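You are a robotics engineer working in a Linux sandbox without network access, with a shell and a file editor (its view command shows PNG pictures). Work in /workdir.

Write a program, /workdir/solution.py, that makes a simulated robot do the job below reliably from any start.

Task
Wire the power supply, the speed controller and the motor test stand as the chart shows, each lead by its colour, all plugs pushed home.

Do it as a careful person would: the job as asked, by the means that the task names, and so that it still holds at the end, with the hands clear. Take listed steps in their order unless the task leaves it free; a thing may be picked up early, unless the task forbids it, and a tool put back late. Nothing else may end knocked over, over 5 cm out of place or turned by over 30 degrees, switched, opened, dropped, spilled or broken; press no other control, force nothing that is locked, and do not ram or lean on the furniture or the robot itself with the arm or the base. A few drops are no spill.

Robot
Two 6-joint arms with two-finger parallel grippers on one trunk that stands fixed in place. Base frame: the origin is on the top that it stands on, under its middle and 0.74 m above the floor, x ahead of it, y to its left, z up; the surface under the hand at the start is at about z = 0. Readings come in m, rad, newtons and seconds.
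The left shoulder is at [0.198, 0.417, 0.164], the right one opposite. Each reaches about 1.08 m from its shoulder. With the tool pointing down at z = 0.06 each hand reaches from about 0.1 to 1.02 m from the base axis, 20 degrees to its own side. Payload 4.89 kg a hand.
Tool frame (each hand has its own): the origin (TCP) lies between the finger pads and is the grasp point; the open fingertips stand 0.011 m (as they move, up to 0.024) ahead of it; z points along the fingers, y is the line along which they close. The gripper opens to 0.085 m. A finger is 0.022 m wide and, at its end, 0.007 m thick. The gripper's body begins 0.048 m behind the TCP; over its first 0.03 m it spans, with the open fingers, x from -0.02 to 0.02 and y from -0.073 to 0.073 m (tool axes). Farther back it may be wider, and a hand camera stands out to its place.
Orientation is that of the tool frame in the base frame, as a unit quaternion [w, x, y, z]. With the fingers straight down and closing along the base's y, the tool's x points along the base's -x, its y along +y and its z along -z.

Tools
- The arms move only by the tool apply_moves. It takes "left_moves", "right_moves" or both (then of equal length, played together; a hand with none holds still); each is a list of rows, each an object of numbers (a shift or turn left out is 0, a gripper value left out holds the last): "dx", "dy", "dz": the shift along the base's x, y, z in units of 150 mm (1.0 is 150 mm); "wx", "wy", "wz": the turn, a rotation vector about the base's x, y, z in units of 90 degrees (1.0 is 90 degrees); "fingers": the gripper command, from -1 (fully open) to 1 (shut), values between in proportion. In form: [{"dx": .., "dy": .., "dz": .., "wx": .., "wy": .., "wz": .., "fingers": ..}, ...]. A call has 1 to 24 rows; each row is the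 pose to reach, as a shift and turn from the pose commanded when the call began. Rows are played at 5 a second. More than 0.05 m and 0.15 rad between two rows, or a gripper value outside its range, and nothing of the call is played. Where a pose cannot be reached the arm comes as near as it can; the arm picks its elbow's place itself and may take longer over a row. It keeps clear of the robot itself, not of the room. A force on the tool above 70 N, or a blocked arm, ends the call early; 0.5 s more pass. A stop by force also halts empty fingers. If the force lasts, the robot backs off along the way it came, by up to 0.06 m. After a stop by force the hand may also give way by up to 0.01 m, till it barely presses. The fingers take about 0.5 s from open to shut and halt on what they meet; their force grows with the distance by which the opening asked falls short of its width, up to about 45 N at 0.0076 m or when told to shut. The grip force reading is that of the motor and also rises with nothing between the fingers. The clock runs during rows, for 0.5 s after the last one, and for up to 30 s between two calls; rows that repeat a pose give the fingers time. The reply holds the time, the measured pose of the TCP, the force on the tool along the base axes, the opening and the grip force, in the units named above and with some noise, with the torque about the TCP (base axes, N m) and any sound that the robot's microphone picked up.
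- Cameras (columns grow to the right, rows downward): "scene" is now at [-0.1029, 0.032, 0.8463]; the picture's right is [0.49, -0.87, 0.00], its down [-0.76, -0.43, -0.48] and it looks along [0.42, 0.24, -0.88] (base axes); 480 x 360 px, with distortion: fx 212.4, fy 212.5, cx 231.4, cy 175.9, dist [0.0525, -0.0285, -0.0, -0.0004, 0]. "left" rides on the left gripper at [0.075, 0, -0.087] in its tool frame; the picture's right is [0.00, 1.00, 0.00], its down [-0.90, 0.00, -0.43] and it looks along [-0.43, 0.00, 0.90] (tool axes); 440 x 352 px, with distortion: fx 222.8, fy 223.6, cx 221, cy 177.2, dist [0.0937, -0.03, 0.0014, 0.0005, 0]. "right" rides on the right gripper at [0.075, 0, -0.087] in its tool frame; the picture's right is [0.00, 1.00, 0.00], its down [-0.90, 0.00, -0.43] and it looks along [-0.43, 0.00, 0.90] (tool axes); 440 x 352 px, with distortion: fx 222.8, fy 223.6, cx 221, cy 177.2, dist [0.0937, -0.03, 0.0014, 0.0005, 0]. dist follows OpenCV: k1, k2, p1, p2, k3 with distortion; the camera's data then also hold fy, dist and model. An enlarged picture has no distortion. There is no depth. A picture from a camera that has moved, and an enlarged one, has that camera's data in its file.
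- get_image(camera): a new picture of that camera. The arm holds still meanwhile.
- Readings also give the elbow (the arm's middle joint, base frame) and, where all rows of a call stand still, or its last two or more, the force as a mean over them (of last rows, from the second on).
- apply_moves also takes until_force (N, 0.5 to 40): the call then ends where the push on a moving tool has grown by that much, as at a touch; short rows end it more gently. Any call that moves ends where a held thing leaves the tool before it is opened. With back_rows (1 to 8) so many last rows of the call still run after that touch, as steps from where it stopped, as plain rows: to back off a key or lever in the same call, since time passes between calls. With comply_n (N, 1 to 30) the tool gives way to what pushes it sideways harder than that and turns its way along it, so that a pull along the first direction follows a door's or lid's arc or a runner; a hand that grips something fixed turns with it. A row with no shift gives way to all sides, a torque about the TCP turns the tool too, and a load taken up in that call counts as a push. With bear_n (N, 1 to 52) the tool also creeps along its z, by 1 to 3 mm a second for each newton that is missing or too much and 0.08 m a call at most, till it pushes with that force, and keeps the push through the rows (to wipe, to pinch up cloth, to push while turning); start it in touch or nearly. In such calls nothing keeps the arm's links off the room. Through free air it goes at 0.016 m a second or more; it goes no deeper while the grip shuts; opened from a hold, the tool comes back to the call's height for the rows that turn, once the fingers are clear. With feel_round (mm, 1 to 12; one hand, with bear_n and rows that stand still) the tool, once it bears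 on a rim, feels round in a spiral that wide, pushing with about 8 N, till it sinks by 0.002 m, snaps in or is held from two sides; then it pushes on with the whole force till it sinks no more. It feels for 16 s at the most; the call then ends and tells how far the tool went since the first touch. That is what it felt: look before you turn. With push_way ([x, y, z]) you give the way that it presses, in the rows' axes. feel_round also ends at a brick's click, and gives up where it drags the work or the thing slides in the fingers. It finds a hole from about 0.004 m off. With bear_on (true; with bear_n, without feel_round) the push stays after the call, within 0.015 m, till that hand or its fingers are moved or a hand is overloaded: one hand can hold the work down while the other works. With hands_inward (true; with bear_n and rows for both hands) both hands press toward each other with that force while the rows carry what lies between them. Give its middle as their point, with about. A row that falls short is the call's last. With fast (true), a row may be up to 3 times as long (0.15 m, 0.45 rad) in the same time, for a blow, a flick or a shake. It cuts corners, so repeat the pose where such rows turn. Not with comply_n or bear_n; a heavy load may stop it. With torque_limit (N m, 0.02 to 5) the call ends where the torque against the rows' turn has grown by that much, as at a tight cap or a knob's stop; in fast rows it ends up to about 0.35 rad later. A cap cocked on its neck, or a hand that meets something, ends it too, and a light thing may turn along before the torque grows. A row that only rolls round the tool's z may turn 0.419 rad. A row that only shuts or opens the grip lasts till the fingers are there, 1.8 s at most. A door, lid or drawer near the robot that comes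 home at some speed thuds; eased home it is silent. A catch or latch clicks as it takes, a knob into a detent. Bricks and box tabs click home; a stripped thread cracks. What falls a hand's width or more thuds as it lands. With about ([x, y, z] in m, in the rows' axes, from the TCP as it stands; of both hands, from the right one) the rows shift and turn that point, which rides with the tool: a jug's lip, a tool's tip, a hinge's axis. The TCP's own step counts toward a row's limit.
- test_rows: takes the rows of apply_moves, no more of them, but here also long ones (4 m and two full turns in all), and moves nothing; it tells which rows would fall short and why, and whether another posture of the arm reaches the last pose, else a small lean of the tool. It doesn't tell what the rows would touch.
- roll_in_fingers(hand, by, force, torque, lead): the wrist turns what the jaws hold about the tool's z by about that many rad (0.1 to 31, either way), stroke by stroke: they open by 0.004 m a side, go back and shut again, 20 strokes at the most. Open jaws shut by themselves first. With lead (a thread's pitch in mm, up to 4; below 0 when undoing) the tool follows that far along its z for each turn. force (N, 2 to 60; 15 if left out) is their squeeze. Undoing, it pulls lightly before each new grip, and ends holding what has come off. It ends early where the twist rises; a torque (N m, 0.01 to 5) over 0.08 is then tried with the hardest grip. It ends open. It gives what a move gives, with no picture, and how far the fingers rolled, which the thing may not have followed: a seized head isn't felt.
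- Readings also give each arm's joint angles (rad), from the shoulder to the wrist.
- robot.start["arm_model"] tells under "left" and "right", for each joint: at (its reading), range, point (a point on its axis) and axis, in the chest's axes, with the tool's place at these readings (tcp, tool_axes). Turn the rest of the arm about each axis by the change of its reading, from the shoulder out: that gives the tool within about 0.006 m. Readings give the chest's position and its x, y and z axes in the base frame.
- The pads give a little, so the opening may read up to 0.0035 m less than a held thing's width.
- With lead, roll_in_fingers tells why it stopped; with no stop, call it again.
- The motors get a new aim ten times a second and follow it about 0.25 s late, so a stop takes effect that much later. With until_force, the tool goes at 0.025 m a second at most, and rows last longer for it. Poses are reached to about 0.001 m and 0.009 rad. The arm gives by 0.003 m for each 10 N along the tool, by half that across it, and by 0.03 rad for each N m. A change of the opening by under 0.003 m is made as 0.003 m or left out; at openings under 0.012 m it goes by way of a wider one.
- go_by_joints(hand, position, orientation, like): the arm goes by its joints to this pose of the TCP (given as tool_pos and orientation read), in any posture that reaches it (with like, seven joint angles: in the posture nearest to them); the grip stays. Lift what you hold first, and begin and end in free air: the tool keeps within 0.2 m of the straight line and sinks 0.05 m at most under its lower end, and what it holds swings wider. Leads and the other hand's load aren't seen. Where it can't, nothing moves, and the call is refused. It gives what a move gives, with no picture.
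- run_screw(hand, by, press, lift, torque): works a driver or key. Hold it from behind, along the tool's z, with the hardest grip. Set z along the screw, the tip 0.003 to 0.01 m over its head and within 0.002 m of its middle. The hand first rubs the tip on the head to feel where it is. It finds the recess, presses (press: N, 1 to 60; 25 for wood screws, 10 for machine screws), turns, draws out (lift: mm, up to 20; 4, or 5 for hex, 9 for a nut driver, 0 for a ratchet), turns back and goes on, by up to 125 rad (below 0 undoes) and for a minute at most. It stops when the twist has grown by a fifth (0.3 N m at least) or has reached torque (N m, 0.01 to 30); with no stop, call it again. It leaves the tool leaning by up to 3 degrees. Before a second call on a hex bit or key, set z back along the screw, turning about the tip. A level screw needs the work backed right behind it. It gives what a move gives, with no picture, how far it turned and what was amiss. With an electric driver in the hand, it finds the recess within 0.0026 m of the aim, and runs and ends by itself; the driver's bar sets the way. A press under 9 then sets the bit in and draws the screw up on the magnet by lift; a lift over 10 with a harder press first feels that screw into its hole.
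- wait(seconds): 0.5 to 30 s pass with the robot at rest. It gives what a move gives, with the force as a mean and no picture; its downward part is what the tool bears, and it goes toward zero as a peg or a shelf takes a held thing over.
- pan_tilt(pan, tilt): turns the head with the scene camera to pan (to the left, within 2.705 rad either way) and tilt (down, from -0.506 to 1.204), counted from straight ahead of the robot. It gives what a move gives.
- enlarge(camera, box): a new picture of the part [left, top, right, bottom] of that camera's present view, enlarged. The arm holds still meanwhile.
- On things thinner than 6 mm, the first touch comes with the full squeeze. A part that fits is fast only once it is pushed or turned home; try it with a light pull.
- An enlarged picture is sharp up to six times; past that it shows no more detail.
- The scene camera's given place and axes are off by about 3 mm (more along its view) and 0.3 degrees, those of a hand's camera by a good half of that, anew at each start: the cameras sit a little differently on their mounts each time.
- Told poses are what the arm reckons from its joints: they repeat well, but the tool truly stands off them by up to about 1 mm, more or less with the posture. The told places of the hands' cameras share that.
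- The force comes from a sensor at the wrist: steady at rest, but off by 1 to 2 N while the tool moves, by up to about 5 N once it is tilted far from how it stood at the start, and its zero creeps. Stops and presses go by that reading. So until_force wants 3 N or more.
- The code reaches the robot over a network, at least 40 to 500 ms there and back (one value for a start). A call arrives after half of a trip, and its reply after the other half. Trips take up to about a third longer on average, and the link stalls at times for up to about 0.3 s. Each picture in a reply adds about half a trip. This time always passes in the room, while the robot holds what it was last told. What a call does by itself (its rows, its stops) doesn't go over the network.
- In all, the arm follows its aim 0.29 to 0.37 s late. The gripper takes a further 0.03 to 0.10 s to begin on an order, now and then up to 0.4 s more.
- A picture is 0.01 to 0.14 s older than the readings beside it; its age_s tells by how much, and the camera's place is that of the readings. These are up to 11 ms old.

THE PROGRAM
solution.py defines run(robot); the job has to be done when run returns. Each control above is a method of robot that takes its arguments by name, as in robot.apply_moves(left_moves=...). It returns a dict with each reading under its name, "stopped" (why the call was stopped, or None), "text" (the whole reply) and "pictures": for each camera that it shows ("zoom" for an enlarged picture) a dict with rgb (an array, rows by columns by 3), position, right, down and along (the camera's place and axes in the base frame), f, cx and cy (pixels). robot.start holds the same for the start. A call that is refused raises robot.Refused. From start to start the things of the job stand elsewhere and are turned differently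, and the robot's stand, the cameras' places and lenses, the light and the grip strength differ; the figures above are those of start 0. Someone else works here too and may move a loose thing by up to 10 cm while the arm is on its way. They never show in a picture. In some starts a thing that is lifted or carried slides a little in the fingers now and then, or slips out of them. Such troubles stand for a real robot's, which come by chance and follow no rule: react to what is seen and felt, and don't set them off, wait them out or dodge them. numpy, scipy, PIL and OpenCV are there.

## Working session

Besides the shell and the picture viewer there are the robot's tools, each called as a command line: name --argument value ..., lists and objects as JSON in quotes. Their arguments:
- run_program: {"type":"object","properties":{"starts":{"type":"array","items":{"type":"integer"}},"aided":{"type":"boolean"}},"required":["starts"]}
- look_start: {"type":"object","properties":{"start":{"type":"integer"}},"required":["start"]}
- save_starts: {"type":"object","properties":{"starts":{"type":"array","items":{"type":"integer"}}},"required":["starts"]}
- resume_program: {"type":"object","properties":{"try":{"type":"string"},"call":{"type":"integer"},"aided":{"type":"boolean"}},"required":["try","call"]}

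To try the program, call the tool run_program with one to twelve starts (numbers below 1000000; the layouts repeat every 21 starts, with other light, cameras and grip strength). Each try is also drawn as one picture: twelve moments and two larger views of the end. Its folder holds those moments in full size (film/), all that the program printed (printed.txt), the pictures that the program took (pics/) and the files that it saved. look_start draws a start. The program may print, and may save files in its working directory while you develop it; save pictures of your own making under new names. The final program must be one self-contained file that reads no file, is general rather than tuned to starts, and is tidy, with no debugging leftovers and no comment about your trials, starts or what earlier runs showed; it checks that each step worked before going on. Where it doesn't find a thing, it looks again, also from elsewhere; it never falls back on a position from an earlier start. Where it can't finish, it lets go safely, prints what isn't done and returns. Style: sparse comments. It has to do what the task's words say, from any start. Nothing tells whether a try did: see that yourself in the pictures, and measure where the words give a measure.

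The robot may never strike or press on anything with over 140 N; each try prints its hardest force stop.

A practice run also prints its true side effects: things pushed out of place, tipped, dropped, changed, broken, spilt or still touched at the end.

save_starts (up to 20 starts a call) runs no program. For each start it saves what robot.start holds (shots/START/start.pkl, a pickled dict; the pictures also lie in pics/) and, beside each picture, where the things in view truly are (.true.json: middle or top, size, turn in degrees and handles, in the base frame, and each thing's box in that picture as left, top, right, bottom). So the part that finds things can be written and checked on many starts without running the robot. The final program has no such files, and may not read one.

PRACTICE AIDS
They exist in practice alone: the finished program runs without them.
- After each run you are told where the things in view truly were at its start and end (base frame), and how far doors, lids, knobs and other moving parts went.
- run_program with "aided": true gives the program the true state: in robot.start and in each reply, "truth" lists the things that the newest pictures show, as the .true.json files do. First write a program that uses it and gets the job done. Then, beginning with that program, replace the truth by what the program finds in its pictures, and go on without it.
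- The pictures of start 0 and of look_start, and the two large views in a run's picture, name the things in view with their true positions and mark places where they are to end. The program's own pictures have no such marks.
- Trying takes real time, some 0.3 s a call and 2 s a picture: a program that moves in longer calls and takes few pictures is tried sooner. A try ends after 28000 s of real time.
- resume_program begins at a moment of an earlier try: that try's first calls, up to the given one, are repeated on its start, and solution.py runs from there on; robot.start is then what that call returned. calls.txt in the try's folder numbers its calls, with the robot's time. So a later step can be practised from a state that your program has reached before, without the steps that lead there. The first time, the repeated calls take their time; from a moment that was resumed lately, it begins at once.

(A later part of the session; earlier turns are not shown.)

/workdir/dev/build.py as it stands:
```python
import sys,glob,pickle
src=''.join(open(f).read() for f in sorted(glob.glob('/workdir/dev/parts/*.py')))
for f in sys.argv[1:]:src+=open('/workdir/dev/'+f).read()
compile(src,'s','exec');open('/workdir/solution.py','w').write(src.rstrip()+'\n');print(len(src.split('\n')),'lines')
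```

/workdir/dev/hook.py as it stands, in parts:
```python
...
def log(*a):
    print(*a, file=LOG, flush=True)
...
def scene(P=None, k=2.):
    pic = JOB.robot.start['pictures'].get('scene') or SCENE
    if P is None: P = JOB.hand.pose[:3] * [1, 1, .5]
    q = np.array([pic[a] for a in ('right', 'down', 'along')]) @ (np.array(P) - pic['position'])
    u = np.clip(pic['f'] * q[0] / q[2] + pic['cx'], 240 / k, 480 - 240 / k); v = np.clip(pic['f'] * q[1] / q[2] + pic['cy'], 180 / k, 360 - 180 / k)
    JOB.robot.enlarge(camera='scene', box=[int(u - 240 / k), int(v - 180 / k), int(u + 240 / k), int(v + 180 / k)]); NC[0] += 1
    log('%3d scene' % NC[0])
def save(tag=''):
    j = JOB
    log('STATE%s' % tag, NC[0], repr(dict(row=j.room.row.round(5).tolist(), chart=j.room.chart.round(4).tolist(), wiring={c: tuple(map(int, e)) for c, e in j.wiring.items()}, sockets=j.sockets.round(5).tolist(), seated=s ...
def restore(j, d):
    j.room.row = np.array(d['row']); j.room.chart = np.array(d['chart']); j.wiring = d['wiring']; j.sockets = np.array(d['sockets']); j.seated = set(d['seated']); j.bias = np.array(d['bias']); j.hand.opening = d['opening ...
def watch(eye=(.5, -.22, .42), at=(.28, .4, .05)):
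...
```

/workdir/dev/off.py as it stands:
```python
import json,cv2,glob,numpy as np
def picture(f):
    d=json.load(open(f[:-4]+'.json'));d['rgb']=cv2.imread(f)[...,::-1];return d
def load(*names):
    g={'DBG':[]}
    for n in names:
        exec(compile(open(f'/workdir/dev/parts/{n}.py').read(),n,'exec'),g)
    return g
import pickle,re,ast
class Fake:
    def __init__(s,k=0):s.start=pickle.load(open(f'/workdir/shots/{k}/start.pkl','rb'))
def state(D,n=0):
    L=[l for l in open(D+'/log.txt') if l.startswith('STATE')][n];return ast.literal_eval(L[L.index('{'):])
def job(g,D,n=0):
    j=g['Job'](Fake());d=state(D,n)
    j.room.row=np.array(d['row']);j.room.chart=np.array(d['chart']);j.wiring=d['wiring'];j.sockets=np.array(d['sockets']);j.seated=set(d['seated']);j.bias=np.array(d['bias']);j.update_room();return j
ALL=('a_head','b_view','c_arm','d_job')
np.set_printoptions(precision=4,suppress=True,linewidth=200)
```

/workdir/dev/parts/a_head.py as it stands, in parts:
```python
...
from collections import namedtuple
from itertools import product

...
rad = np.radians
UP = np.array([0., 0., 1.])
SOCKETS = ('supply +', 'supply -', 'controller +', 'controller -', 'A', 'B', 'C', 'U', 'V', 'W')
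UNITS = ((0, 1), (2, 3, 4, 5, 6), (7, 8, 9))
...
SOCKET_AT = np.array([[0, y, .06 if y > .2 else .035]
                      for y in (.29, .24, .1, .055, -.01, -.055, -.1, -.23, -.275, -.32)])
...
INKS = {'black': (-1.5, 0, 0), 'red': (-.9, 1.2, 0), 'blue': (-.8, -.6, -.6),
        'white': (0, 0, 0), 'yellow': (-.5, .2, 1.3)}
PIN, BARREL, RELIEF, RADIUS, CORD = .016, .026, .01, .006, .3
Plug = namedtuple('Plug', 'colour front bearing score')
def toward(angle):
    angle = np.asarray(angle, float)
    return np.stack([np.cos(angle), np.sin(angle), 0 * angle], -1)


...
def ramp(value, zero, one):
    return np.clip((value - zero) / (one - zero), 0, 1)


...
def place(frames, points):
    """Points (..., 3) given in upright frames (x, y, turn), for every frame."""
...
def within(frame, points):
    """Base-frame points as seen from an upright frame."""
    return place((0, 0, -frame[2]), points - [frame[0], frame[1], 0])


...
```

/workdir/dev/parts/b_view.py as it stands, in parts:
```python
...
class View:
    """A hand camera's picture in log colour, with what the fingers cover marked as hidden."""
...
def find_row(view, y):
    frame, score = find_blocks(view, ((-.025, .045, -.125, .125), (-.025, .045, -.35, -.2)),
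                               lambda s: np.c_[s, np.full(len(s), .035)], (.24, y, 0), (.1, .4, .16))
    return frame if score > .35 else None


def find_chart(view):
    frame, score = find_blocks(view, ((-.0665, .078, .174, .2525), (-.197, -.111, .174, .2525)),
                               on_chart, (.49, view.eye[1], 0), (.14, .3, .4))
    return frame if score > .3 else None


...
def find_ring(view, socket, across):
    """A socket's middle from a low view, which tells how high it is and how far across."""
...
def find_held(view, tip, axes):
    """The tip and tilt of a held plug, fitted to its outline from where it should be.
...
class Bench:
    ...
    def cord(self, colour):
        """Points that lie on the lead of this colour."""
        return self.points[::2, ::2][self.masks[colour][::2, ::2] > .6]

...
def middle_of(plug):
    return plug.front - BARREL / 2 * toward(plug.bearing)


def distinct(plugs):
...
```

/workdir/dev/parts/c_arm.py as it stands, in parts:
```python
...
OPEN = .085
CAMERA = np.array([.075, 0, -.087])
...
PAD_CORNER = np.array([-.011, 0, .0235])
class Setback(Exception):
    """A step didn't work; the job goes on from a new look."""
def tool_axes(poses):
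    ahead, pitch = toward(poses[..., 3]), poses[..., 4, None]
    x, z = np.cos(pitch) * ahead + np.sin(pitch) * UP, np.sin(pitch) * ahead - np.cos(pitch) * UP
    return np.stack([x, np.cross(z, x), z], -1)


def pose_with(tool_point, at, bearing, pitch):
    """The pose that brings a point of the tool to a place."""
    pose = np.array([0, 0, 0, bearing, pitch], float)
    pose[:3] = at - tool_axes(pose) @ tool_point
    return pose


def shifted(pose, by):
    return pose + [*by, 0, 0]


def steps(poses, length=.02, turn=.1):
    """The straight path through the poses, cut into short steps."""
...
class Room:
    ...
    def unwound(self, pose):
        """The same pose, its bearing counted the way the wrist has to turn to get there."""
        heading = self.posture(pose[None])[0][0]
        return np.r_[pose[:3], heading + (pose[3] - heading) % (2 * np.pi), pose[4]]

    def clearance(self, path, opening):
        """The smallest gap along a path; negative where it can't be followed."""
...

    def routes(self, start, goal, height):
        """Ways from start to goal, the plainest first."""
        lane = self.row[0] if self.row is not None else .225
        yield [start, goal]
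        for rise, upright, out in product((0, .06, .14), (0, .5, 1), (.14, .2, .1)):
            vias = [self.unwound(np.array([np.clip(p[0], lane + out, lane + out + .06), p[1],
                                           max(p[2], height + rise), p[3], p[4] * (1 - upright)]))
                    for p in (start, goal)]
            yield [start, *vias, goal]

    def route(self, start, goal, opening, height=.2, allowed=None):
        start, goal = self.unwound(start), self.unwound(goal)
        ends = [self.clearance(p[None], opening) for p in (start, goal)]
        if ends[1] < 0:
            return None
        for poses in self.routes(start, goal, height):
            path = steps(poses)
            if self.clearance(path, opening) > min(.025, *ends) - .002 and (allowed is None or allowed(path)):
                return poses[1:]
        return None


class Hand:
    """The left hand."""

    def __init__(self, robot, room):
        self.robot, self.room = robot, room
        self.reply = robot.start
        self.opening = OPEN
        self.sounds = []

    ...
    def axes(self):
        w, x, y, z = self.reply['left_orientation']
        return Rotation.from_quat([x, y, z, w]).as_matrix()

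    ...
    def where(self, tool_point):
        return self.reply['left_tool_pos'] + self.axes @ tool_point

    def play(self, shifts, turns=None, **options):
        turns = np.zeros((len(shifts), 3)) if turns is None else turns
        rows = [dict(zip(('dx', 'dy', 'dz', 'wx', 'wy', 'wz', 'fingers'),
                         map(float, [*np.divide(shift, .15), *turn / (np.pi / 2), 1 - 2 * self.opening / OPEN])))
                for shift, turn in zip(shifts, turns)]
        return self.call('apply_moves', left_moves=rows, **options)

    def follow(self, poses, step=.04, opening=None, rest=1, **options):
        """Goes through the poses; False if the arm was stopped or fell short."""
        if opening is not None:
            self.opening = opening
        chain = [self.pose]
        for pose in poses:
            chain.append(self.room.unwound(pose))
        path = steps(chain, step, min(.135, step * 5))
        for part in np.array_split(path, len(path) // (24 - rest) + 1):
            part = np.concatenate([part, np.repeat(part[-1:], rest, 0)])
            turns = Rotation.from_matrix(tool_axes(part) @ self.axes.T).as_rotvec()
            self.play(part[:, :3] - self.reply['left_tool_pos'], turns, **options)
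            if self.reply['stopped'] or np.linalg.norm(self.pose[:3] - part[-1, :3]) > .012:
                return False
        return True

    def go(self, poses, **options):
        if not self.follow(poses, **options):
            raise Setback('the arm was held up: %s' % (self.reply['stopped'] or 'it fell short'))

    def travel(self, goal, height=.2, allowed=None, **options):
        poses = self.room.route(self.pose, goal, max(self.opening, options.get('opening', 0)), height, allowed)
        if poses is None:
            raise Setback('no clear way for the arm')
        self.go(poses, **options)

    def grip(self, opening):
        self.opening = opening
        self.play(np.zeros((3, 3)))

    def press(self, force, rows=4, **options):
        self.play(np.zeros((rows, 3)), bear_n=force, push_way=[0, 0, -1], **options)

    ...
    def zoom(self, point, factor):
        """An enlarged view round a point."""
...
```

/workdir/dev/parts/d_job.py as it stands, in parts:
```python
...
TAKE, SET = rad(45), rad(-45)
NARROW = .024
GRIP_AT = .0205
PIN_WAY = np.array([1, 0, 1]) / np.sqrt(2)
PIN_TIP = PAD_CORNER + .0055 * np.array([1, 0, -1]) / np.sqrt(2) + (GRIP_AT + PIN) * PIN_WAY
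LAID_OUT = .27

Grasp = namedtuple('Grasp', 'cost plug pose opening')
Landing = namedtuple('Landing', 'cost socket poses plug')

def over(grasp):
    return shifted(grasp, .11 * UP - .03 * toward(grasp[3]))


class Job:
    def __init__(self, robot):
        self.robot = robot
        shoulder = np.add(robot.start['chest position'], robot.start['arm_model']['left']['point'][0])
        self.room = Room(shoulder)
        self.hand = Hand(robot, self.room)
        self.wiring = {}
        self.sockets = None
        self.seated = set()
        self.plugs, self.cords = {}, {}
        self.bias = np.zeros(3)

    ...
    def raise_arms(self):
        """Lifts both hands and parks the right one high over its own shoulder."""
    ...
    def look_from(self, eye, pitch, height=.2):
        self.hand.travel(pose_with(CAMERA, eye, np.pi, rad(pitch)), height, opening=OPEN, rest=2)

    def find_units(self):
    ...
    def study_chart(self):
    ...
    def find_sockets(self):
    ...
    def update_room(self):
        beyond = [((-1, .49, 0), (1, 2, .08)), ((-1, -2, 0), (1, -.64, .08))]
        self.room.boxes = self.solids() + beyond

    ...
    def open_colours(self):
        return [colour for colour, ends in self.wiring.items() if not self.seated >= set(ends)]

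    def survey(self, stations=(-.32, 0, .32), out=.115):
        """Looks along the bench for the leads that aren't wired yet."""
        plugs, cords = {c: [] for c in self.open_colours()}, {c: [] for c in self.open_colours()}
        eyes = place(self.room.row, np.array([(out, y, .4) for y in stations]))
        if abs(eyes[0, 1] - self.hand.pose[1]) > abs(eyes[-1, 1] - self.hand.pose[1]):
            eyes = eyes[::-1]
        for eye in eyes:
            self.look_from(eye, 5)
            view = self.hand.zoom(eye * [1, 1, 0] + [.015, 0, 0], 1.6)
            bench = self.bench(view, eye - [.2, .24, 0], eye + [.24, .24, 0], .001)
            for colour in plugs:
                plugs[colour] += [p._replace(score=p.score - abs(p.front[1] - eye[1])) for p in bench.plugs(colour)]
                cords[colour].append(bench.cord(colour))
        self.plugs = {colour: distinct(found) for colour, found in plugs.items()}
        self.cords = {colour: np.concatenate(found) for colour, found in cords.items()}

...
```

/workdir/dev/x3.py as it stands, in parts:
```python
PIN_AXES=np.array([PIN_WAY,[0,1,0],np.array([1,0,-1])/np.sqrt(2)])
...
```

View /tmp/m.png

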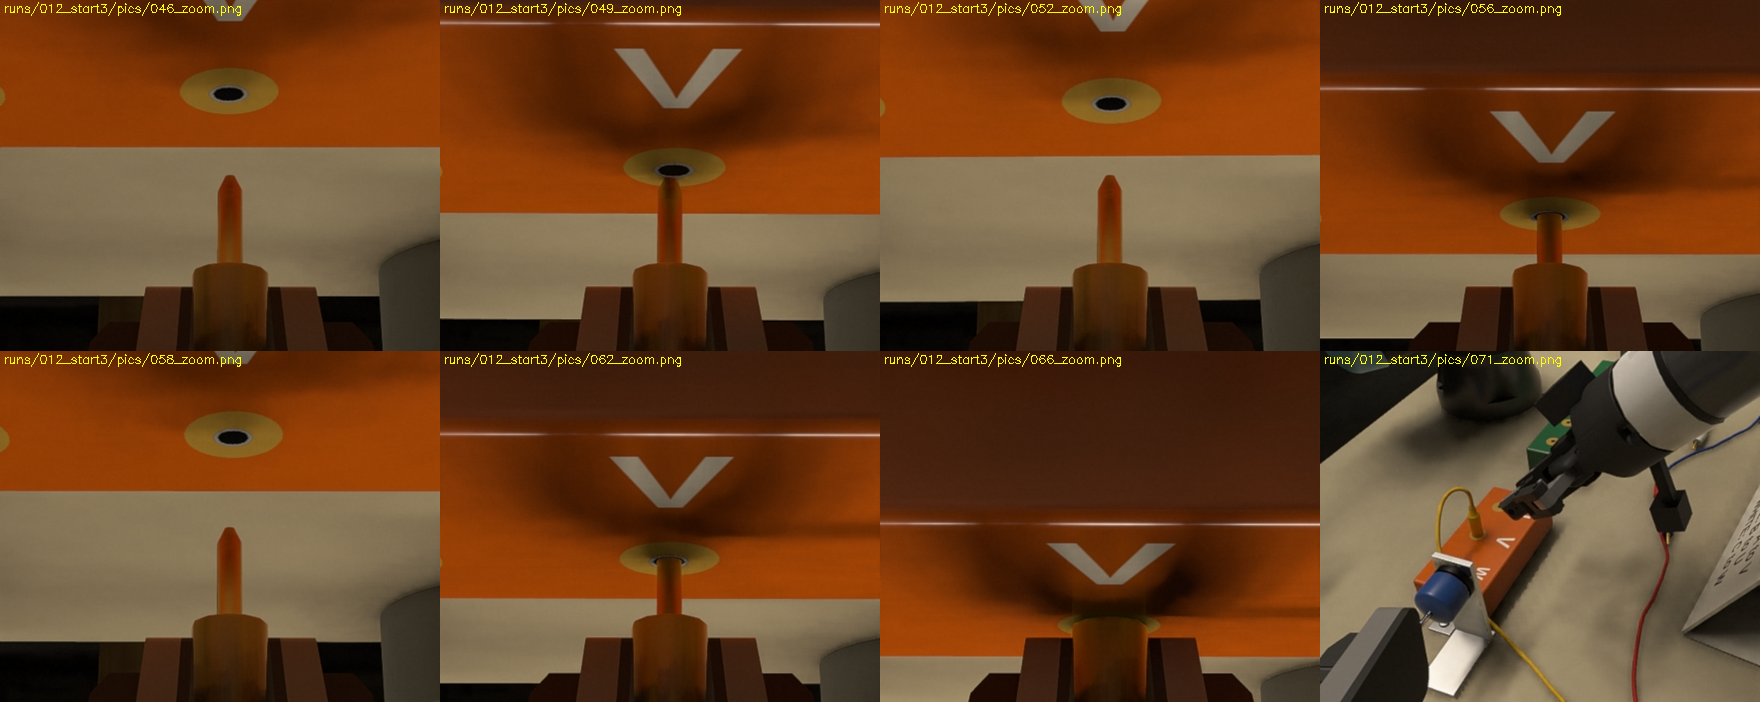

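```bash
cd /workdir/dev; cp -r parts parts_v1; python3 - <<'E'
def sub(f,a,b):
    s=open(f).read();assert s.count(a)==1,(f,a,s.count(a));open(f,'w').write(s.replace(a,b))
C='parts/c_arm.py';D='parts/d_job.py'
s=open(C).read()
i=s.index("    def routes(self");j=s.index("class Hand:")
s=s[:i]+'''    def routes(self, start, goal, height):
        """Ways from start to goal by the lane in front of the units, the plainest first."""
        lane = self.row[0] if self.row is not None else .225
        for rise, upright, out in product((0, .06, .14), (0, .5, 1), (.14, .2, .1)):
            yield [np.array([np.clip(p[0], lane + out, lane + out + .06), p[1],
                             max(p[2], height + rise), p[3], p[4] * (1 - upright)]) for p in (start, goal)] + [goal]

    def first_clear(self, start, ways, opening, allowed=None):
        """The first of these lists of poses that the arm can follow from start."""
        for way in ways:
            poses = [self.unwound(p) for p in (start, *way)]
            ends = [self.clearance(p[None], opening) for p in (poses[0], poses[-1])]
            path = steps(poses)
            if ends[1] > 0 and (allowed is None or allowed(path)):
                if self.clearance(path, opening) > min(.02, *ends) - .002:
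                    return poses[1:]
        return None


'''+s[j:]
i=s.index("    def travel(self");j=s.index("    def grip(self")
s=s[:i]+'''    def go_any(self, ways, allowed=None, **options):
        poses = self.room.first_clear(self.pose, ways, max(self.opening, self.width, options.get('opening', 0)), allowed)
        if poses is None:
            raise Setback('no clear way for the arm')
        self.go(poses, **options)

    def travel(self, goal, height=.2, **options):
        self.go_any(chain([[goal]], self.room.routes(self.pose, goal, height)), **options)

'''+s[j:]
s=s.replace('''        chain = [self.pose]
        for pose in poses:
            chain.append(self.room.unwound(pose))
        path = steps(chain, step, min(.135, step * 5))''','''        path = steps([self.pose, *map(self.room.unwound, poses)], step, min(.135, step * 5))''')
open(C,'w').write(s)
sub('parts/a_head.py','from itertools import product','from itertools import chain, product')
s=open(D).read()
s=s.replace('''LAID_OUT = .27
''','''PIN_AXES = np.array([PIN_WAY, [0, 1, 0], np.array([1, 0, -1]) / np.sqrt(2)])
CORD_END = PIN_TIP - (PIN + BARREL + RELIEF) * PIN_WAY
LANES = np.arange(.09, .2, .01)
DANGLE = .36
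''').replace("'cost socket poses plug'","'cost socket bearing poses plug'").replace("self.bias = np.zeros(3)","self.depth = 0\n        self.expected = None")
i=s.index("    def survey(self");
s=s[:i]+'''    def anchor(self, colour):
        """The socket that holds one end of this lead, if any."""
        return next((k for k in self.wiring[colour] if k in self.seated), None)

    def survey(self, stations=(-.32, 0, .32), out=.115):
        """Looks along the bench for the leads."""
        plugs, cords = {c: [] for c in self.open_colours()}, {c: [] for c in INKS}
        eyes = place(self.room.row, np.array([(out, y, .4) for y in stations]))
        if abs(eyes[0, 1] - self.hand.pose[1]) > abs(eyes[-1, 1] - self.hand.pose[1]):
            eyes = eyes[::-1]
        for eye in eyes:
            self.look_from(eye, 5)
            view = self.hand.zoom(eye * [1, 1, 0] + [.015, 0, 0], 1.6)
            bench = self.bench(view, eye - [.2, .24, 0], eye + [.24, .24, 0], .001)
            for colour in plugs:
                plugs[colour] += [p._replace(score=p.score - abs(p.front[1] - eye[1])) for p in bench.plugs(colour)]
            for colour in cords:
                cords[colour].append(bench.cord(colour))
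        self.plugs = {colour: distinct(found) for colour, found in plugs.items()}
        self.cords = {colour: np.concatenate(found) for colour, found in cords.items()}

    # ---- planning

    def other_leads(self, colour):
        return np.concatenate([points for c, points in self.cords.items() if c != colour])

    def grasps(self, plug, others, skews=(0, -.2, .2, -.4, .4, -.6, .6)):
        """The ways to take a lying plug, best first."""
        spot = (plug.front - GRIP_AT * toward(plug.bearing)) * [1, 1, 0] + .0005 * UP
        near = np.abs(within((*spot[:2], plug.bearing), others))
        crowd = min(1, ((near[:, 0] < .014) & (near[:, 1] < .013)).sum() / 8)
        crowd += .3 * min(1, ((near[:, 0] < .03) & (near[:, 1] < .021)).sum() / 20)
        found = []
        for skew in skews:
            opening = NARROW + .016 * skew ** 2
            pose = self.room.unwound(pose_with(PAD_CORNER, spot, plug.bearing + skew, TAKE))
            gap = self.room.clearance(steps([over(pose), shifted(pose, .04 * UP), pose]), opening)
            if gap > .003 and self.room.clearance(over(pose)[None], OPEN) > .01:
                found.append(Grasp(crowd + abs(skew) + .3 * ramp(gap, .012, .003), plug, pose, opening))
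        return sorted(found, key=lambda g: g.cost)

    def seat_pose(self, socket, bearing, height):
        return self.room.unwound(pose_with(PIN_TIP, self.sockets[socket] + height * UP, bearing, SET))

    def before(self, socket, bearing):
        return shifted(self.seat_pose(socket, bearing, .035), .03 * toward(bearing))

    def approaches(self, socket):
        """Bearings from which the hand can seat a plug in this socket, best first."""
        found = []
        for turn in rad([0, 10, -10, 20, -20, 30, -30, 40, -40]):
            bearing = self.room.row[2] + turn
            seat = self.seat_pose(socket, bearing, -PIN)
            path = steps([self.before(socket, bearing), shifted(seat, .03 * UP), shifted(seat, .012 * UP)])
            away = steps([shifted(seat, .004 * UP), shifted(seat, .03 * toward(bearing) + .008 * UP)])
            turned = [[0, 0, 0, d, 0] for d in (-.04, .04)]
            gap = min(self.room.clearance(np.concatenate([path + d, away[::-1] + d]), NARROW) for d in turned)
            if gap > .004:
                found.append(bearing)
        return found

    def lying(self, colour, lane, y, side):
        """A plug laid along the lane, and how awkward it would be to take it from about there."""
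        plug = Plug(colour, place(self.room.row, np.array([lane, y, RADIUS])), self.room.row[2] + side * np.pi / 2, 0)
        off = within((*middle_of(plug)[:2], plug.bearing), self.other_leads(colour))
        cost = 1 - np.exp(-np.exp(-(off[:, 0] / .05) ** 2 - (off[:, 1] / .022) ** 2).sum() / 100)
        cost += .5 * ramp(within(self.room.chart, plug.front)[0], -.07, -.02) + .4 * ramp(lane, .12, .08)
        return plug, cost

    def landings(self, colour):
        """Ways to lay a hanging lead's free plug in the lane while the held one goes to a socket, best first."""
        ys = within(self.room.row, self.sockets)[:, 1]
        approaches = {k: self.approaches(k) for k in self.wiring[colour]}
        options = []
        for (first, second), side, lane in product((self.wiring[colour], self.wiring[colour][::-1]), (-1, 1), LANES):
            plug, cost = self.lying(colour, lane, ys[first] + .22 * side, side)
            take = self.room.unwound(pose_with(PAD_CORNER, plug.front, plug.bearing, TAKE))
            rolls = [abs(self.seat_pose(second, b, 0)[3] - take[3]) for b in approaches[second]]
            if approaches[first] and min(rolls, default=9) < 2.5 and abs(ys[first] + .22 * side) < .34:
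                options.append((cost + .25 * (side * (ys[second] - ys[first]) < 0), first, side, lane, plug))
        for cost, first, side, lane, plug in sorted(options, key=lambda o: o[0]):
            if all(self.grasps(plug._replace(bearing=plug.bearing + d), np.zeros((0, 3)), (0, -d)) for d in (-.3, .3)):
                for bearing, turn in product(approaches[first][:3], (0, .4, .8, 1.2, 1.6)):
                    poses = self.lay_down(first, bearing, side, lane, turn)
                    if self.room.clearance(steps(poses), .012) > .012:
                        yield Landing(cost, first, bearing, poses, plug)
                        break

    def lay_down(self, socket, bearing, side, lane, turn):
        """Poses that let the free plug touch down, trail it straight along the lane and end before the socket."""
        end = self.before(socket, bearing)
        y = within(self.room.row, self.sockets[socket])[1]
        poses = []
        for out, z, share, pitch in ((.35, DANGLE, 1, 0), (.32, .275, 1, 0), (.19, .235, 1, 0), (.07, .18, .4, SET / 2)):
            heading = end[3] + share * turn * np.sign(np.pi - end[3])
            spot = place(self.room.row, np.array([lane, y + side * out, z])) + (.035 if pitch == 0 else .02) * toward(heading)
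            poses.append(self.room.unwound(np.array([*spot, heading, pitch])))
        return poses + [end]

    def tether(self, anchor):
        """Tells whether a path keeps the held plug within the cord's length of a seated one."""
        def reach(path):
            ends = path[:, :3] + tool_axes(path) @ CORD_END
            return np.linalg.norm(ends - self.sockets[anchor] - (BARREL + RELIEF) * UP, axis=1).max()

        limit = max(CORD - .018, reach(self.hand.pose[None]) + .003)
        return lambda path: reach(path) < limit

    def arches(self, anchor, socket):
        """Ways for a lead's second plug that lift the slack over the units and drop it behind them."""
        start, fixed, goal = self.hand.pose, self.sockets[anchor], self.sockets[socket]
        span = np.linalg.norm((goal - fixed)[:2])
        bearings = sorted(self.approaches(socket), key=lambda b: abs(self.seat_pose(socket, b, 0)[3] - start[3]) > 2.5)
        for bearing, back, rise in product(bearings, (.08, .06, .04, .02, 0), (.15, .2, .26)):
            hover = self.seat_pose(socket, bearing, .03)
            slack = np.sqrt(max((CORD - .035) ** 2 - span ** 2 - back ** 2, 0))
            top = fixed[2] + np.clip(slack - .016, .06, .16) - goal[2]
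            lifted = np.r_[start[:2] + .2 * (fixed - start[:3])[:2], rise, start[3:]]
            high = shifted(self.seat_pose(socket, bearing, top), (0 if slack > .07 else .1) * (fixed - goal) * [1, 1, 0])
            behind = -back * toward(self.room.row[2])
            way = [lifted, shifted(high, .05 * toward(bearing)), shifted(high, behind)]
            yield way + [shifted(hover, behind + .02 * UP), hover] if back else way + [hover]

    def choose(self):
        """The lead to go on with, and the best way to take it."""
        def span(colour):
            return abs(np.diff(SOCKET_AT[list(self.wiring[colour]), 1])[0])

        colours = [c for c in self.open_colours() if self.anchor(c) is not None] or self.open_colours()
        options = []
        for colour in colours:
            a, b = self.wiring[colour]
            covered = sum(span(c) < span(colour) - .02 and any(a < k < b for k in self.wiring[c]) for c in colours)
            grasps = [g for plug in self.plugs[colour] for g in self.grasps(plug, self.other_leads(colour))[:1]]
            best = min(grasps, key=lambda g: g.cost, default=None)
            options.append((min(best.cost, 1) if best else 1.1) + 1.2 * covered + .2 * (a not in UNITS[0]))
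            options[-1] = (options[-1], colour, best)
        return min(options, key=lambda o: o[0])[1:]

    # ---- handling

    def look_close(self, plug):
        view = self.hand.zoom(middle_of(plug), 2.6)
        middle = middle_of(plug)
        return self.bench(view, middle - .08, middle + .08, .0005)

    def take(self, grasp):
        plug = grasp.plug
        for _ in range(3):
            self.hand.travel(over(grasp.pose), opening=OPEN, rest=2)
            bench = self.look_close(plug)
            found = sorted(bench.plugs(plug.colour), key=lambda p: np.linalg.norm(p.front - plug.front))
            if not found:
                raise Setback('the %s plug is no longer there' % plug.colour)
            others = np.concatenate([bench.cord(c)[::4] for c in INKS if c != plug.colour])
            options = self.grasps(found[0], others)
            if not options:
                raise Setback('no room to take the %s plug' % plug.colour)
            moved = np.linalg.norm(found[0].front - plug.front)
            grasp, plug = options[0], found[0]
            if moved < .02:
                break
        above = shifted(grasp.pose, .035 * UP)
        self.hand.go([above], opening=grasp.opening, step=.03)
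        self.hand.go([shifted(grasp.pose, .008 * UP), grasp.pose], step=.01)
        self.hand.grip(0)
        self.check_hold(plug.colour)
        self.hand.go([above], step=.015, rest=0)

    def check_hold(self, colour):
        if not .009 < self.hand.width < .014:
            raise Setback('the fingers do not hold the %s plug alone' % colour)

    def sight(self, socket, bearing):
        """With the pin over a socket: its tip in the tool frame, and the socket as this camera sees it."""
        hand = self.hand
        view = hand.zoom(hand.where(PIN_TIP), 4)
        tip, frame, fit = find_held(view, hand.where(PIN_TIP), PIN_AXES @ hand.axes.T)
        ring, clear = find_ring(view, self.sockets[socket], toward(bearing + np.pi / 2))
        log('      held', (frame * [1e3, 1e3, 57, 57]).round(1), round(fit, 2), 'ring', ((ring - self.sockets[socket]) * 1e3).round(1), round(clear, 2))
        if fit < .62:
            raise Setback('the plug sits badly in the fingers')
        return hand.axes.T @ (tip - hand.pose[:3]), ring

    def seat(self, colour, socket):
        hand, bearing, depth = self.hand, self.hand.pose[3], self.depth
        for attempt in range(6):
            hand.go([self.seat_pose(socket, bearing, .014)], step=.015, rest=2)
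            self.check_hold(colour)
            tip, ring = self.sight(socket, bearing)
            line = (tip - CAMERA) / np.linalg.norm(tip - CAMERA)
            tip = tip + depth * line

            def sunk():
                log('      tip', ((hand.where(tip) - ring) * 1e3).round(1), 'depth %.1f' % (depth * 1e3))
                return (ring - hand.where(tip))[2]

            hand.go([pose_with(tip, ring + .004 * UP, bearing, SET)], step=.005, rest=2)
            hand.press(8, 5)
            # On the rim, the height of the touch tells how far along the line of sight the tip really is.
            if sunk() < .003:
                depth += sunk() / (hand.axes @ line)[2]
                continue
            hand.sounds.clear()
            for force in (16, 21, 26, 31, 36):
                hand.press(force, 5)
                if 'snap' in hand.sounds:
                    break
            if 'snap' in hand.sounds:
                if sunk() < PIN - .001:
                    hand.press(16)
                self.depth = (self.depth + depth) / 2 if self.seated else depth
                self.seated.add(socket)
                self.update_room()
                hand.play([.003 * UP] * 2)
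                hand.grip(NARROW)
                hand.go([shifted(hand.pose, .03 * toward(bearing) + .008 * UP),
                         shifted(self.before(socket, bearing), .02 * toward(bearing))], step=.02, rest=0)
                return
        raise Setback('the %s plug does not go into %s' % (colour, SOCKETS[socket]))

    def step(self):
        if self.expected is not None:
            self.survey([within(self.room.row, self.expected.front)[1]])
        if self.expected is None or not self.plugs[self.expected.colour]:
            self.survey()
        self.expected = None
        colour, grasp = self.choose()
        report(self, colour, grasp)
        if grasp is None or grasp.cost > .9:
            return self.tidy(colour)
        anchor = self.anchor(colour)
        if anchor is None:
            landing = next(self.landings(colour), None)
            if landing is None:
                raise Setback('no room to lay the %s lead' % colour)
            log('LANDING', landing.cost, SOCKETS[landing.socket], np.degrees(landing.bearing), landing.plug.front, np.degrees(landing.plug.bearing))
            self.take(grasp)
            self.hand.go_any(self.room.routes(self.hand.pose, landing.poses[0], DANGLE), step=.03, rest=3)
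            self.check_hold(colour)
            self.hand.go(landing.poses[1:], step=.022, rest=0)
            self.seat(colour, landing.socket)
            self.expected = landing.plug
        else:
            socket = sum(self.wiring[colour]) - anchor
            self.take(grasp)
            self.hand.go_any(self.arches(anchor, socket), self.tether(anchor), step=.025, rest=0)
            self.seat(colour, socket)

    def tidy(self, colour):
        raise Setback('no plug of the %s lead can be taken' % colour)
'''
open(D,'w').write(s)
h=open('hook.py').read()
h=h.replace(", bias=j.bias.round(5).tolist()",", depth=float(j.depth)").replace("j.bias = np.array(d['bias']);","j.depth = d.get('depth', 0);")
h+='''def report(j, colour, grasp):
    for c, P in j.plugs.items():
        for p in P: log('     ', c, p.front[:2], round(np.degrees(p.bearing)), round(p.score, 2), [round(float(g.cost), 2) for g in j.grasps(p, j.other_leads(c))[:2]])
    log('CHOSE', colour, grasp and (round(float(grasp.cost), 2), grasp.plug.front[:2], round(np.degrees(grasp.pose[3] - grasp.plug.bearing) % 360)))
'''
open('hook.py','w').write(h)
o=open('off.py').read().replace("j.bias=np.array(d['bias']);","").replace("g={'DBG':[]}","g={'DBG':[],'log':print}")
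open('off.py','w').write(o)
E
cat > x4.py <<'E'
def run(robot):
    j=Job(robot);h=j.hand
    j.raise_arms();j.find_units();j.study_chart();j.find_sockets()
    try:
        while j.open_colours():
            save();j.step()
    except Setback as e:
        log('SETBACK',e);print(e);scene()
    else:
        j.survey(out=.04)
E
python3 build.py hook.py x4.py; ls /workdir/runs/008_start0 /workdir/runs/008_start0/pics; cat t_plug.py
```

```text
977 lines
/workdir/runs/008_start0:
calls.txt
film
film.png
pics
printed.txt
solution.py

/workdir/runs/008_start0/pics:
000_left.json
000_left.png
000_right.json
000_right.png
000_scene.json
000_scene.png
005_left.json
005_left.png
007_left.json
007_left.png
008_zoom.json
008_zoom.png
011_left.json
011_left.png
012_zoom.json
012_zoom.png
013_zoom.json
013_zoom.png
014_zoom.json
014_zoom.png
015_zoom.json
015_zoom.png
017_left.json
017_left.png
018_zoom.json
018_zoom.png
019_zoom.json
019_zoom.png
020_zoom.json
020_zoom.png
022_zoom.json
022_zoom.png
023_zoom.json
023_zoom.png
024_zoom.json
024_zoom.png
026_left.json
026_left.png
027_zoom.json
027_zoom.png
028_zoom.json
028_zoom.png
029_zoom.json
029_zoom.png
030_zoom.json
030_zoom.png
from off import *
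import time,sys
from col import truth
from mont import mont
globals().update(load('a_head','b_view'))
np.set_printoptions(precision=4,suppress=True,linewidth=200)
S={};ims=[];C=dict(red=(0,0,255),black=(0,0,0),yellow=(0,200,230),blue=(255,80,0),white=(255,255,255))
for D in sorted(glob.glob('../runs/008_*')):
    k=int(D.split('start')[1]);T=truth(k)
    F=sorted(glob.glob(D+'/pics/*.png'))[3:];V=[View(picture(f)) for f in F]
    row=find_row(V[0],.3);ch=find_chart(V[1]);row[0]-=.003
    res=[];t=time.time();M=np.full((350,1100,3),120,np.uint8)
    for v in V:
        if not 500<v.focal[0]<600:continue
        for u,lo,hi in HOUSINGS:v.hide(place(row,grid(*zip(np.array(lo)-.003,np.array(hi)+.003)).reshape(-1,3)))
        v.hide(place(ch,on_chart(grid([-.213,.213],[-.003,.303]).reshape(-1,2))))
        b=Bench(v,(.18,row[1]-.55),(.53,row[1]+.55),.001)
        for c in INKS:
            res+=b.plugs(c);m=b.masks[c][:350,:1100,None];M[:m.shape[0],:m.shape[1]]=M[:m.shape[0],:m.shape[1]]*(1-m)+m*np.array(C[c])
    o=[]
    for p in res:
        cand=[(np.linalg.norm((q+.01*a-p.front)[:2]),np.degrees(wrap(p.bearing-np.arctan2(a[1],a[0])))) for c,q,a in T if c==p.colour]
        d,an=min(cand) if cand else (9,0);S.setdefault(p.colour,[]).append((p.score,d*1e3,abs(an))) if d<.01 else o.append('%s %.2f !%.0fmm %.0f'%(p.colour[:3],p.score,d*1e3,an))
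        f=lambda P:(int((P[1]-row[1]+.55)*1e3),int((P[0]-.18)*1e3));cv2.arrowedLine(M,f(p.front),f(p.front+.02*toward(p.bearing)),(0,255,0))
    o+=['MISS %s %s'%(c,q[:2].round(2)) for c,q,a in T if not any(p.colour==c and np.linalg.norm(q+.01*a-p.front)<.01 for p in res)]
    print(k,'%.1fs'%(time.time()-t),', '.join(o));cv2.putText(M,str(k),(5,20),0,.7,(0,0,0),2);ims.append(M)
mont(ims,2,'m1.png',.8)

for c in S:print(c,np.percentile(S[c],[0,10,50,90,100],axis=0).T.round(2).tolist())
```

```bash
cd /workdir/dev; cat > mkcache.py <<'E'
from off import *
g=load(*ALL);globals().update(g)
out={}
for D in sorted(glob.glob('../runs/008_*')):
    k=int(D.split('start')[1])
    F=sorted(glob.glob(D+'/pics/*.png'))[3:];V=[View(picture(f)) for f in F]
    j=Job(Fake());row=find_row(V[0],.3);ch=find_chart(V[1]);row[0]=.225;row[2]=0
    j.room.row=row;j.room.chart=ch;j.sockets=place(row,SOCKET_AT);j.update_room()
    P={c:[] for c in INKS};C={c:[] for c in INKS};done=[]
    for v in V:
        if not 500<v.focal[0]<600:continue
        b=j.bench(v,(.18,row[1]-.55),(.53,row[1]+.55),.001)
        for c in INKS:P[c]+=b.plugs(c);C[c].append(b.cord(c))
    out[k]=dict(row=row,chart=ch,plugs={c:[tuple(p) for p in distinct(P[c])] for c in P},cords={c:np.unique(np.concatenate(C[c]).round(4),axis=0) for c in C})
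pickle.dump(out,open('cache.pkl','wb'))
E
cat > t_plan.py <<'E'
from off import *
import time,sys
g=load(*ALL);globals().update(g)
W={'black': (1, 3), 'red': (0, 2), 'blue': (5, 7), 'white': (6, 9), 'yellow': (4, 8)}
def at(j,pose):
    q=Rotation.from_matrix(tool_axes(pose)).as_quat();j.hand.reply={**j.hand.reply,'left_tool_pos':list(pose[:3]),'left_orientation':[q[3],*q[:3]]}
for k,d in pickle.load(open('cache.pkl','rb')).items():
    if len(sys.argv)>1 and str(k) not in sys.argv[1:]:continue
    j=Job(Fake());j.room.row=d['row'];j.room.chart=d['chart'];j.sockets=place(d['row'],SOCKET_AT);j.wiring=W;j.update_room()
    j.plugs={c:[Plug(*p) for p in P] for c,P in d['plugs'].items()};j.cords=dict(d['cords'])
    print('== start',k,'row',d['row'][1].round(2),'chart',d['chart'].round(2))
    while j.open_colours():
        t=time.time();c,gr=j.choose();s='%-6s grasp %s'%(c,'NONE' if gr is None else '%.2f'%gr.cost)
        L=next(j.landings(c),None)
        if L is None:print(s,'NO LANDING');j.seated|=set(W[c]);continue
        if gr:
            r=j.room.first_clear(shifted(gr.pose,.035*UP),j.room.routes(shifted(gr.pose,.035*UP),L.poses[0],DANGLE),.012);s+=' lift %s'%(r is not None)
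        s+=' | %-12s b%4.0f land %.2f %s %4.0f turn %4.0f'%(SOCKETS[L.socket],np.degrees(L.bearing),L.cost,(L.plug.front-[*d['row'][:2],0])[:2].round(2),np.degrees(L.plug.bearing),np.degrees(L.poses[0][3]))
        j.seated.add(L.socket);j.update_room();G=j.grasps(L.plug,j.other_leads(c));s2=sum(W[c])-L.socket
        at(j,shifted(G[0].pose,.035*UP));r=j.room.first_clear(j.hand.pose,j.arches(L.socket,s2),.012,j.tether(L.socket))
        s+=' | 2nd %.2f '%G[0].cost+('NO WAY' if r is None else 'b%4.0f back %.2f z %.2f %.2f'%(np.degrees(r[-1][3]),r[-1][0]-r[2][0],r[0][2],r[2][2]))
        j.seated.add(s2);j.update_room();j.cords[c]=np.zeros((0,3));print(s,'%.1fs'%(time.time()-t))
E
time python3 mkcache.py; time python3 t_plan.py
```

```text
== start 0 row 0.44 chart [0.48 0.49 0.  ]
red    grasp 0.00 lift True | supply +     b   0 land 0.49 [0.13 0.07]  -90 turn  360 | 2nd 0.30 b 360 back 0.08 z 0.15 0.26 0.5s
black  grasp 0.08 lift True | supply -     b   0 land 0.09 [0.12 0.02]  -90 turn  360 | 2nd 0.00 b 360 back 0.08 z 0.15 0.26 0.4s
blue   grasp 0.00 lift True | B            b   0 land 0.26 [0.13 0.17]   90 turn  360 | 2nd 0.00 b   0 back 0.08 z 0.15 0.24 0.4s
white  grasp 0.00 lift True | C            b -10 land 0.25 [0.18 0.12]   90 turn  350 | 2nd 0.00 b  30 back 0.08 z 0.15 0.19 0.3s
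yellow grasp 0.05 lift True | A            b   0 land 0.25 [0.13 0.21]   90 turn  360 | 2nd 0.00 b   0 back 0.06 z 0.15 0.14 0.3s
== start 10 row 0.29 chart [0.5  0.3  0.14]
red    grasp 0.00 lift True | supply +     b   0 land 0.08 [0.18 0.07]  -90 turn  337 | 2nd 0.00 b 360 back 0.04 z 0.15 0.27 0.5s
black  grasp 0.07 lift True | supply -     b   0 land 0.09 [0.18 0.02]  -90 turn   -0 | 2nd 0.00 b 350 back 0.06 z 0.15 0.27 0.4s
blue   grasp 0.00 lift True | U            b   0 land 0.00 [ 0.2  -0.01]   90 turn   46 | 2nd 0.00 b  10 back 0.06 z 0.15 0.24 0.4s
white  grasp 0.04 lift True | W            b  30 land 0.00 [ 0.2 -0.1]   90 turn   30 | 2nd 0.00 b   0 back 0.08 z 0.15 0.19 0.3s
yellow grasp 0.36 lift True | V            b   0 land 0.00 [ 0.13 -0.06]   90 turn  360 | 2nd 0.00 b  30 back 0.00 z 0.15 0.14 0.5s
== start 11 row 0.24 chart [0.45 0.27 0.03]
red    grasp 0.30 lift True | supply +     b   0 land 0.41 [0.13 0.07]  -90 turn    0 | 2nd 0.30 b 350 back 0.06 z 0.15 0.26 0.4s
black  grasp 0.40 lift True | supply -     b   0 land 0.36 [0.13 0.02]  -90 turn  314 | 2nd 0.10 b 340 back 0.06 z 0.15 0.27 0.3s
blue   grasp 0.00 lift True | B            b   0 land 0.34 [0.12 0.16]   90 turn   69 | 2nd 0.00 b   0 back 0.08 z 0.15 0.24 0.4s
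white  grasp 0.00 lift True | W            b  30 land 0.04 [ 0.16 -0.1 ]   90 turn   30 | 2nd 0.00 b   0 back 0.08 z 0.15 0.19 0.3s
yellow grasp 0.00 lift True | V            b   0 land 0.00 [ 0.13 -0.06]   90 turn   23 | 2nd 0.00 b  10 back 0.06 z 0.15 0.14 0.3s
== start 12 row 0.14 chart [0.5  0.16 0.05]
blue   grasp 0.17 lift True | U            b   0 land 0.01 [ 0.18 -0.01]   90 turn   23 | 2nd 0.03 b   0 back 0.08 z 0.15 0.24 0.4s
black  grasp 0.40 lift True | controller - b   0 land 0.25 [ 0.19 -0.16]  -90 turn    0 | 2nd 0.00 b 360 back 0.04 z 0.15 0.24 0.5s
white  grasp 0.00 lift True | W            b  30 land 0.00 [ 0.19 -0.1 ]   90 turn   30 | 2nd 0.00 b   0 back 0.08 z 0.15 0.19 0.4s
yellow grasp 0.00 lift True | V            b   0 land 0.00 [ 0.12 -0.06]   90 turn    0 | 2nd 0.00 b   0 back 0.06 z 0.15 0.14 0.4s
red    grasp 0.40 lift True | controller + b  10 land 0.25 [ 0.13 -0.12]  -90 turn   10 | 2nd 0.00 b 360 back 0.04 z 0.15 0.24 0.4s
== start 14 row 0.44 chart [0.45 0.3  0.02]
red    grasp 0.12 lift True | controller + b   0 land 0.42 [ 0.13 -0.12]  -90 turn    0 | 2nd 0.09 b 360 back 0.08 z 0.15 0.23 0.5s
black  grasp 0.29 lift True | supply -     b   0 land 0.25 [0.11 0.02]  -90 turn  360 | 2nd 0.98 b 360 back 0.08 z 0.15 0.26 0.5s
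blue   grasp 0.10 lift True | B            b   0 land 0.53 [0.13 0.17]   90 turn  360 | 2nd 0.30 b   0 back 0.08 z 0.15 0.24 0.4s
white  grasp 0.10 lift True | C            b -10 land 0.25 [0.15 0.12]   90 turn  350 | 2nd 0.00 b  30 back 0.08 z 0.15 0.19 0.3s
yellow grasp 0.20 lift True | A            b   0 land 0.25 [0.13 0.21]   90 turn  360 | 2nd 0.00 b   0 back 0.06 z 0.15 0.14 0.3s
== start 19 row 0.39 chart [0.5  0.35 0.17]
red    grasp 0.00 lift True | supply +     b   0 land 0.18 [0.16 0.07]  -90 turn  360 | 2nd 0.00 b 360 back 0.08 z 0.15 0.26 0.5s
blue   grasp 0.42 lift True | B            b -10 land 0.26 [0.17 0.16]   90 turn  350 | 2nd 0.00 b   0 back 0.08 z 0.15 0.24 0.3s
white  grasp 0.17 lift True | W            b  30 land 0.00 [ 0.2 -0.1]   90 turn   30 | 2nd 0.00 b 330 back 0.08 z 0.15 0.19 0.4s
yellow grasp 0.00 lift True | A            b   0 land 0.25 [0.16 0.21]   90 turn  360 | 2nd 0.00 b   0 back 0.06 z 0.15 0.14 0.3s
black  grasp NONE | supply -     b   0 land 0.00 [0.13 0.02]  -90 turn  337 | 2nd 0.00 b 360 back 0.06 z 0.15 0.27 0.4s
== start 2 row 0.34 chart [0.47 0.25 0.11]
red    grasp 0.01 lift True | supply +     b   0 land 0.14 [0.15 0.07]  -90 turn  337 | 2nd 0.00 b 360 back 0.06 z 0.15 0.26 0.5s
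blue   grasp 0.09 lift True | U            b   0 land 0.00 [ 0.16 -0.01]   90 turn   46 | 2nd 0.00 b  30 back 0.00 z 0.15 0.24 0.5s
white  grasp 0.06 lift True | W            b  30 land 0.00 [ 0.17 -0.1 ]   90 turn   30 | 2nd 0.00 b  10 back 0.06 z 0.15 0.20 0.4s
black  grasp 0.72 lift True | supply -     b   0 land 0.01 [0.15 0.02]  -90 turn  337 | 2nd 0.00 b 360 back 0.04 z 0.15 0.27 0.4s
yellow grasp NONE | A            b -10 land 0.25 [0.13 0.21]   90 turn  350 | 2nd 0.00 b   0 back 0.06 z 0.15 0.14 0.2s
== start 3 row 0.39 chart [ 0.46  0.3  -0.14]
red    grasp 0.03 lift True | supply +     b   0 land 0.11 [0.12 0.07]  -90 turn  360 | 2nd 0.00 b 360 back 0.08 z 0.15 0.26 0.4s
blue   grasp 0.23 lift True | B            b -10 land 0.34 [0.2  0.17]   90 turn  350 | 2nd 0.00 b   0 back 0.08 z 0.15 0.24 0.3s
white  grasp 0.00 lift True | W            b  30 land 0.01 [ 0.16 -0.1 ]   90 turn   53 | 2nd 0.00 b 330 back 0.08 z 0.15 0.19 0.4s
black  grasp 0.72 lift True | supply -     b   0 land 0.00 [0.12 0.02]  -90 turn  337 | 2nd 0.00 b 360 back 0.06 z 0.15 0.27 0.4s
yellow grasp NONE | A            b   0 land 0.25 [0.13 0.21]   90 turn  360 | 2nd 0.00 b   0 back 0.06 z 0.15 0.14 0.3s
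== start 4 row 0.44 chart [ 0.45  0.35 -0.08]
black  grasp 0.00 lift True | supply -     b   0 land 0.24 [0.11 0.02]  -90 turn  360 | 2nd 0.00 b 360 back 0.08 z 0.15 0.26 0.4s
red    grasp 0.45 lift True | supply +     b   0 land 0.24 [0.1  0.07]  -90 turn  360 | 2nd 0.01 b 360 back 0.08 z 0.15 0.26 0.4s
blue   grasp 0.00 lift True | B            b   0 land 0.35 [0.18 0.17]   90 turn  360 | 2nd 0.00 b   0 back 0.08 z 0.15 0.24 0.3s
white  grasp 0.00 lift True | C            b -10 land 0.25 [0.17 0.12]   90 turn  350 | 2nd 0.00 b  30 back 0.08 z 0.15 0.19 0.3s
yellow grasp 0.00 lift True | A            b   0 land 0.25 [0.13 0.21]   90 turn  360 | 2nd 0.00 b   0 back 0.06 z 0.15 0.14 0.3s
== start 5 row 0.44 chart [ 0.48  0.33 -0.24]
red    grasp 0.00 lift True | supply +     b   0 land 0.08 [0.12 0.07]  -90 turn  360 | 2nd 0.00 b 360 back 0.08 z 0.15 0.26 0.4s
black  grasp 0.85 lift True | supply -     b   0 land 0.12 [0.12 0.02]  -90 turn  360 | 2nd 0.00 b 360 back 0.08 z 0.15 0.26 0.4s
blue   grasp 0.00 lift True | B            b   0 land 0.30 [0.13 0.17]   90 turn  360 | 2nd 0.00 b   0 back 0.08 z 0.15 0.24 0.3s
white  grasp 0.00 lift True | C            b -10 land 0.25 [0.2  0.12]   90 turn  350 | 2nd 0.00 b  30 back 0.08 z 0.15 0.19 0.3s
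yellow grasp 0.34 lift True | A            b   0 land 0.25 [0.13 0.21]   90 turn  360 | 2nd 0.00 b   0 back 0.06 z 0.15 0.14 0.3s
== start 7 row 0.24 chart [0.46 0.3  0.09]
red    grasp 0.00 lift True | supply +     b   0 land 0.07 [0.13 0.07]  -90 turn   -0 | 2nd 0.00 b 350 back 0.06 z 0.15 0.26 0.4s
black  grasp 0.27 lift True | supply -     b   0 land 0.07 [0.14 0.02]  -90 turn  314 | 2nd 0.00 b 330 back 0.08 z 0.15 0.26 0.3s
blue   grasp 0.00 lift True | U            b   0 land 0.02 [ 0.15 -0.01]   90 turn  360 | 2nd 0.00 b   0 back 0.08 z 0.15 0.24 0.4s
white  grasp 0.28 lift True | W            b  30 land 0.00 [ 0.17 -0.1 ]   90 turn   30 | 2nd 0.00 b   0 back 0.08 z 0.15 0.19 0.3s
yellow grasp 0.19 lift True | V            b   0 land 0.00 [ 0.13 -0.06]   90 turn   23 | 2nd 0.00 b  10 back 0.06 z 0.15 0.14 0.3s
== start 8 row 0.04 chart [0.51 0.11 0.09]
red    grasp 0.00 lift True | controller + b   0 land 0.53 [ 0.2  -0.12]  -90 turn    0 | 2nd 0.22 b 350 back 0.06 z 0.15 0.24 0.5s
blue   grasp 0.85 lift True | U            b   0 land 0.00 [ 0.2  -0.01]   90 turn    0 | 2nd 0.00 b   0 back 0.08 z 0.15 0.24 0.4s
white  grasp 0.07 lift True | W            b  30 land 0.02 [ 0.2 -0.1]   90 turn   30 | 2nd 0.00 b   0 back 0.08 z 0.15 0.19 0.4s
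yellow grasp 0.00 lift True | V            b   0 land 0.00 [ 0.15 -0.06]   90 turn    0 | 2nd 0.00 b   0 back 0.06 z 0.15 0.14 0.4s
black  grasp NONE | controller - b   0 land 0.00 [0.13 0.28]   90 turn   46 | 2nd 0.00 b  30 back 0.00 z 0.15 0.24 0.4s
real	0m31.885s
user	0m31.219s
sys	0m0.560s

real	0m23.137s
user	0m22.864s
sys	0m0.088s
```

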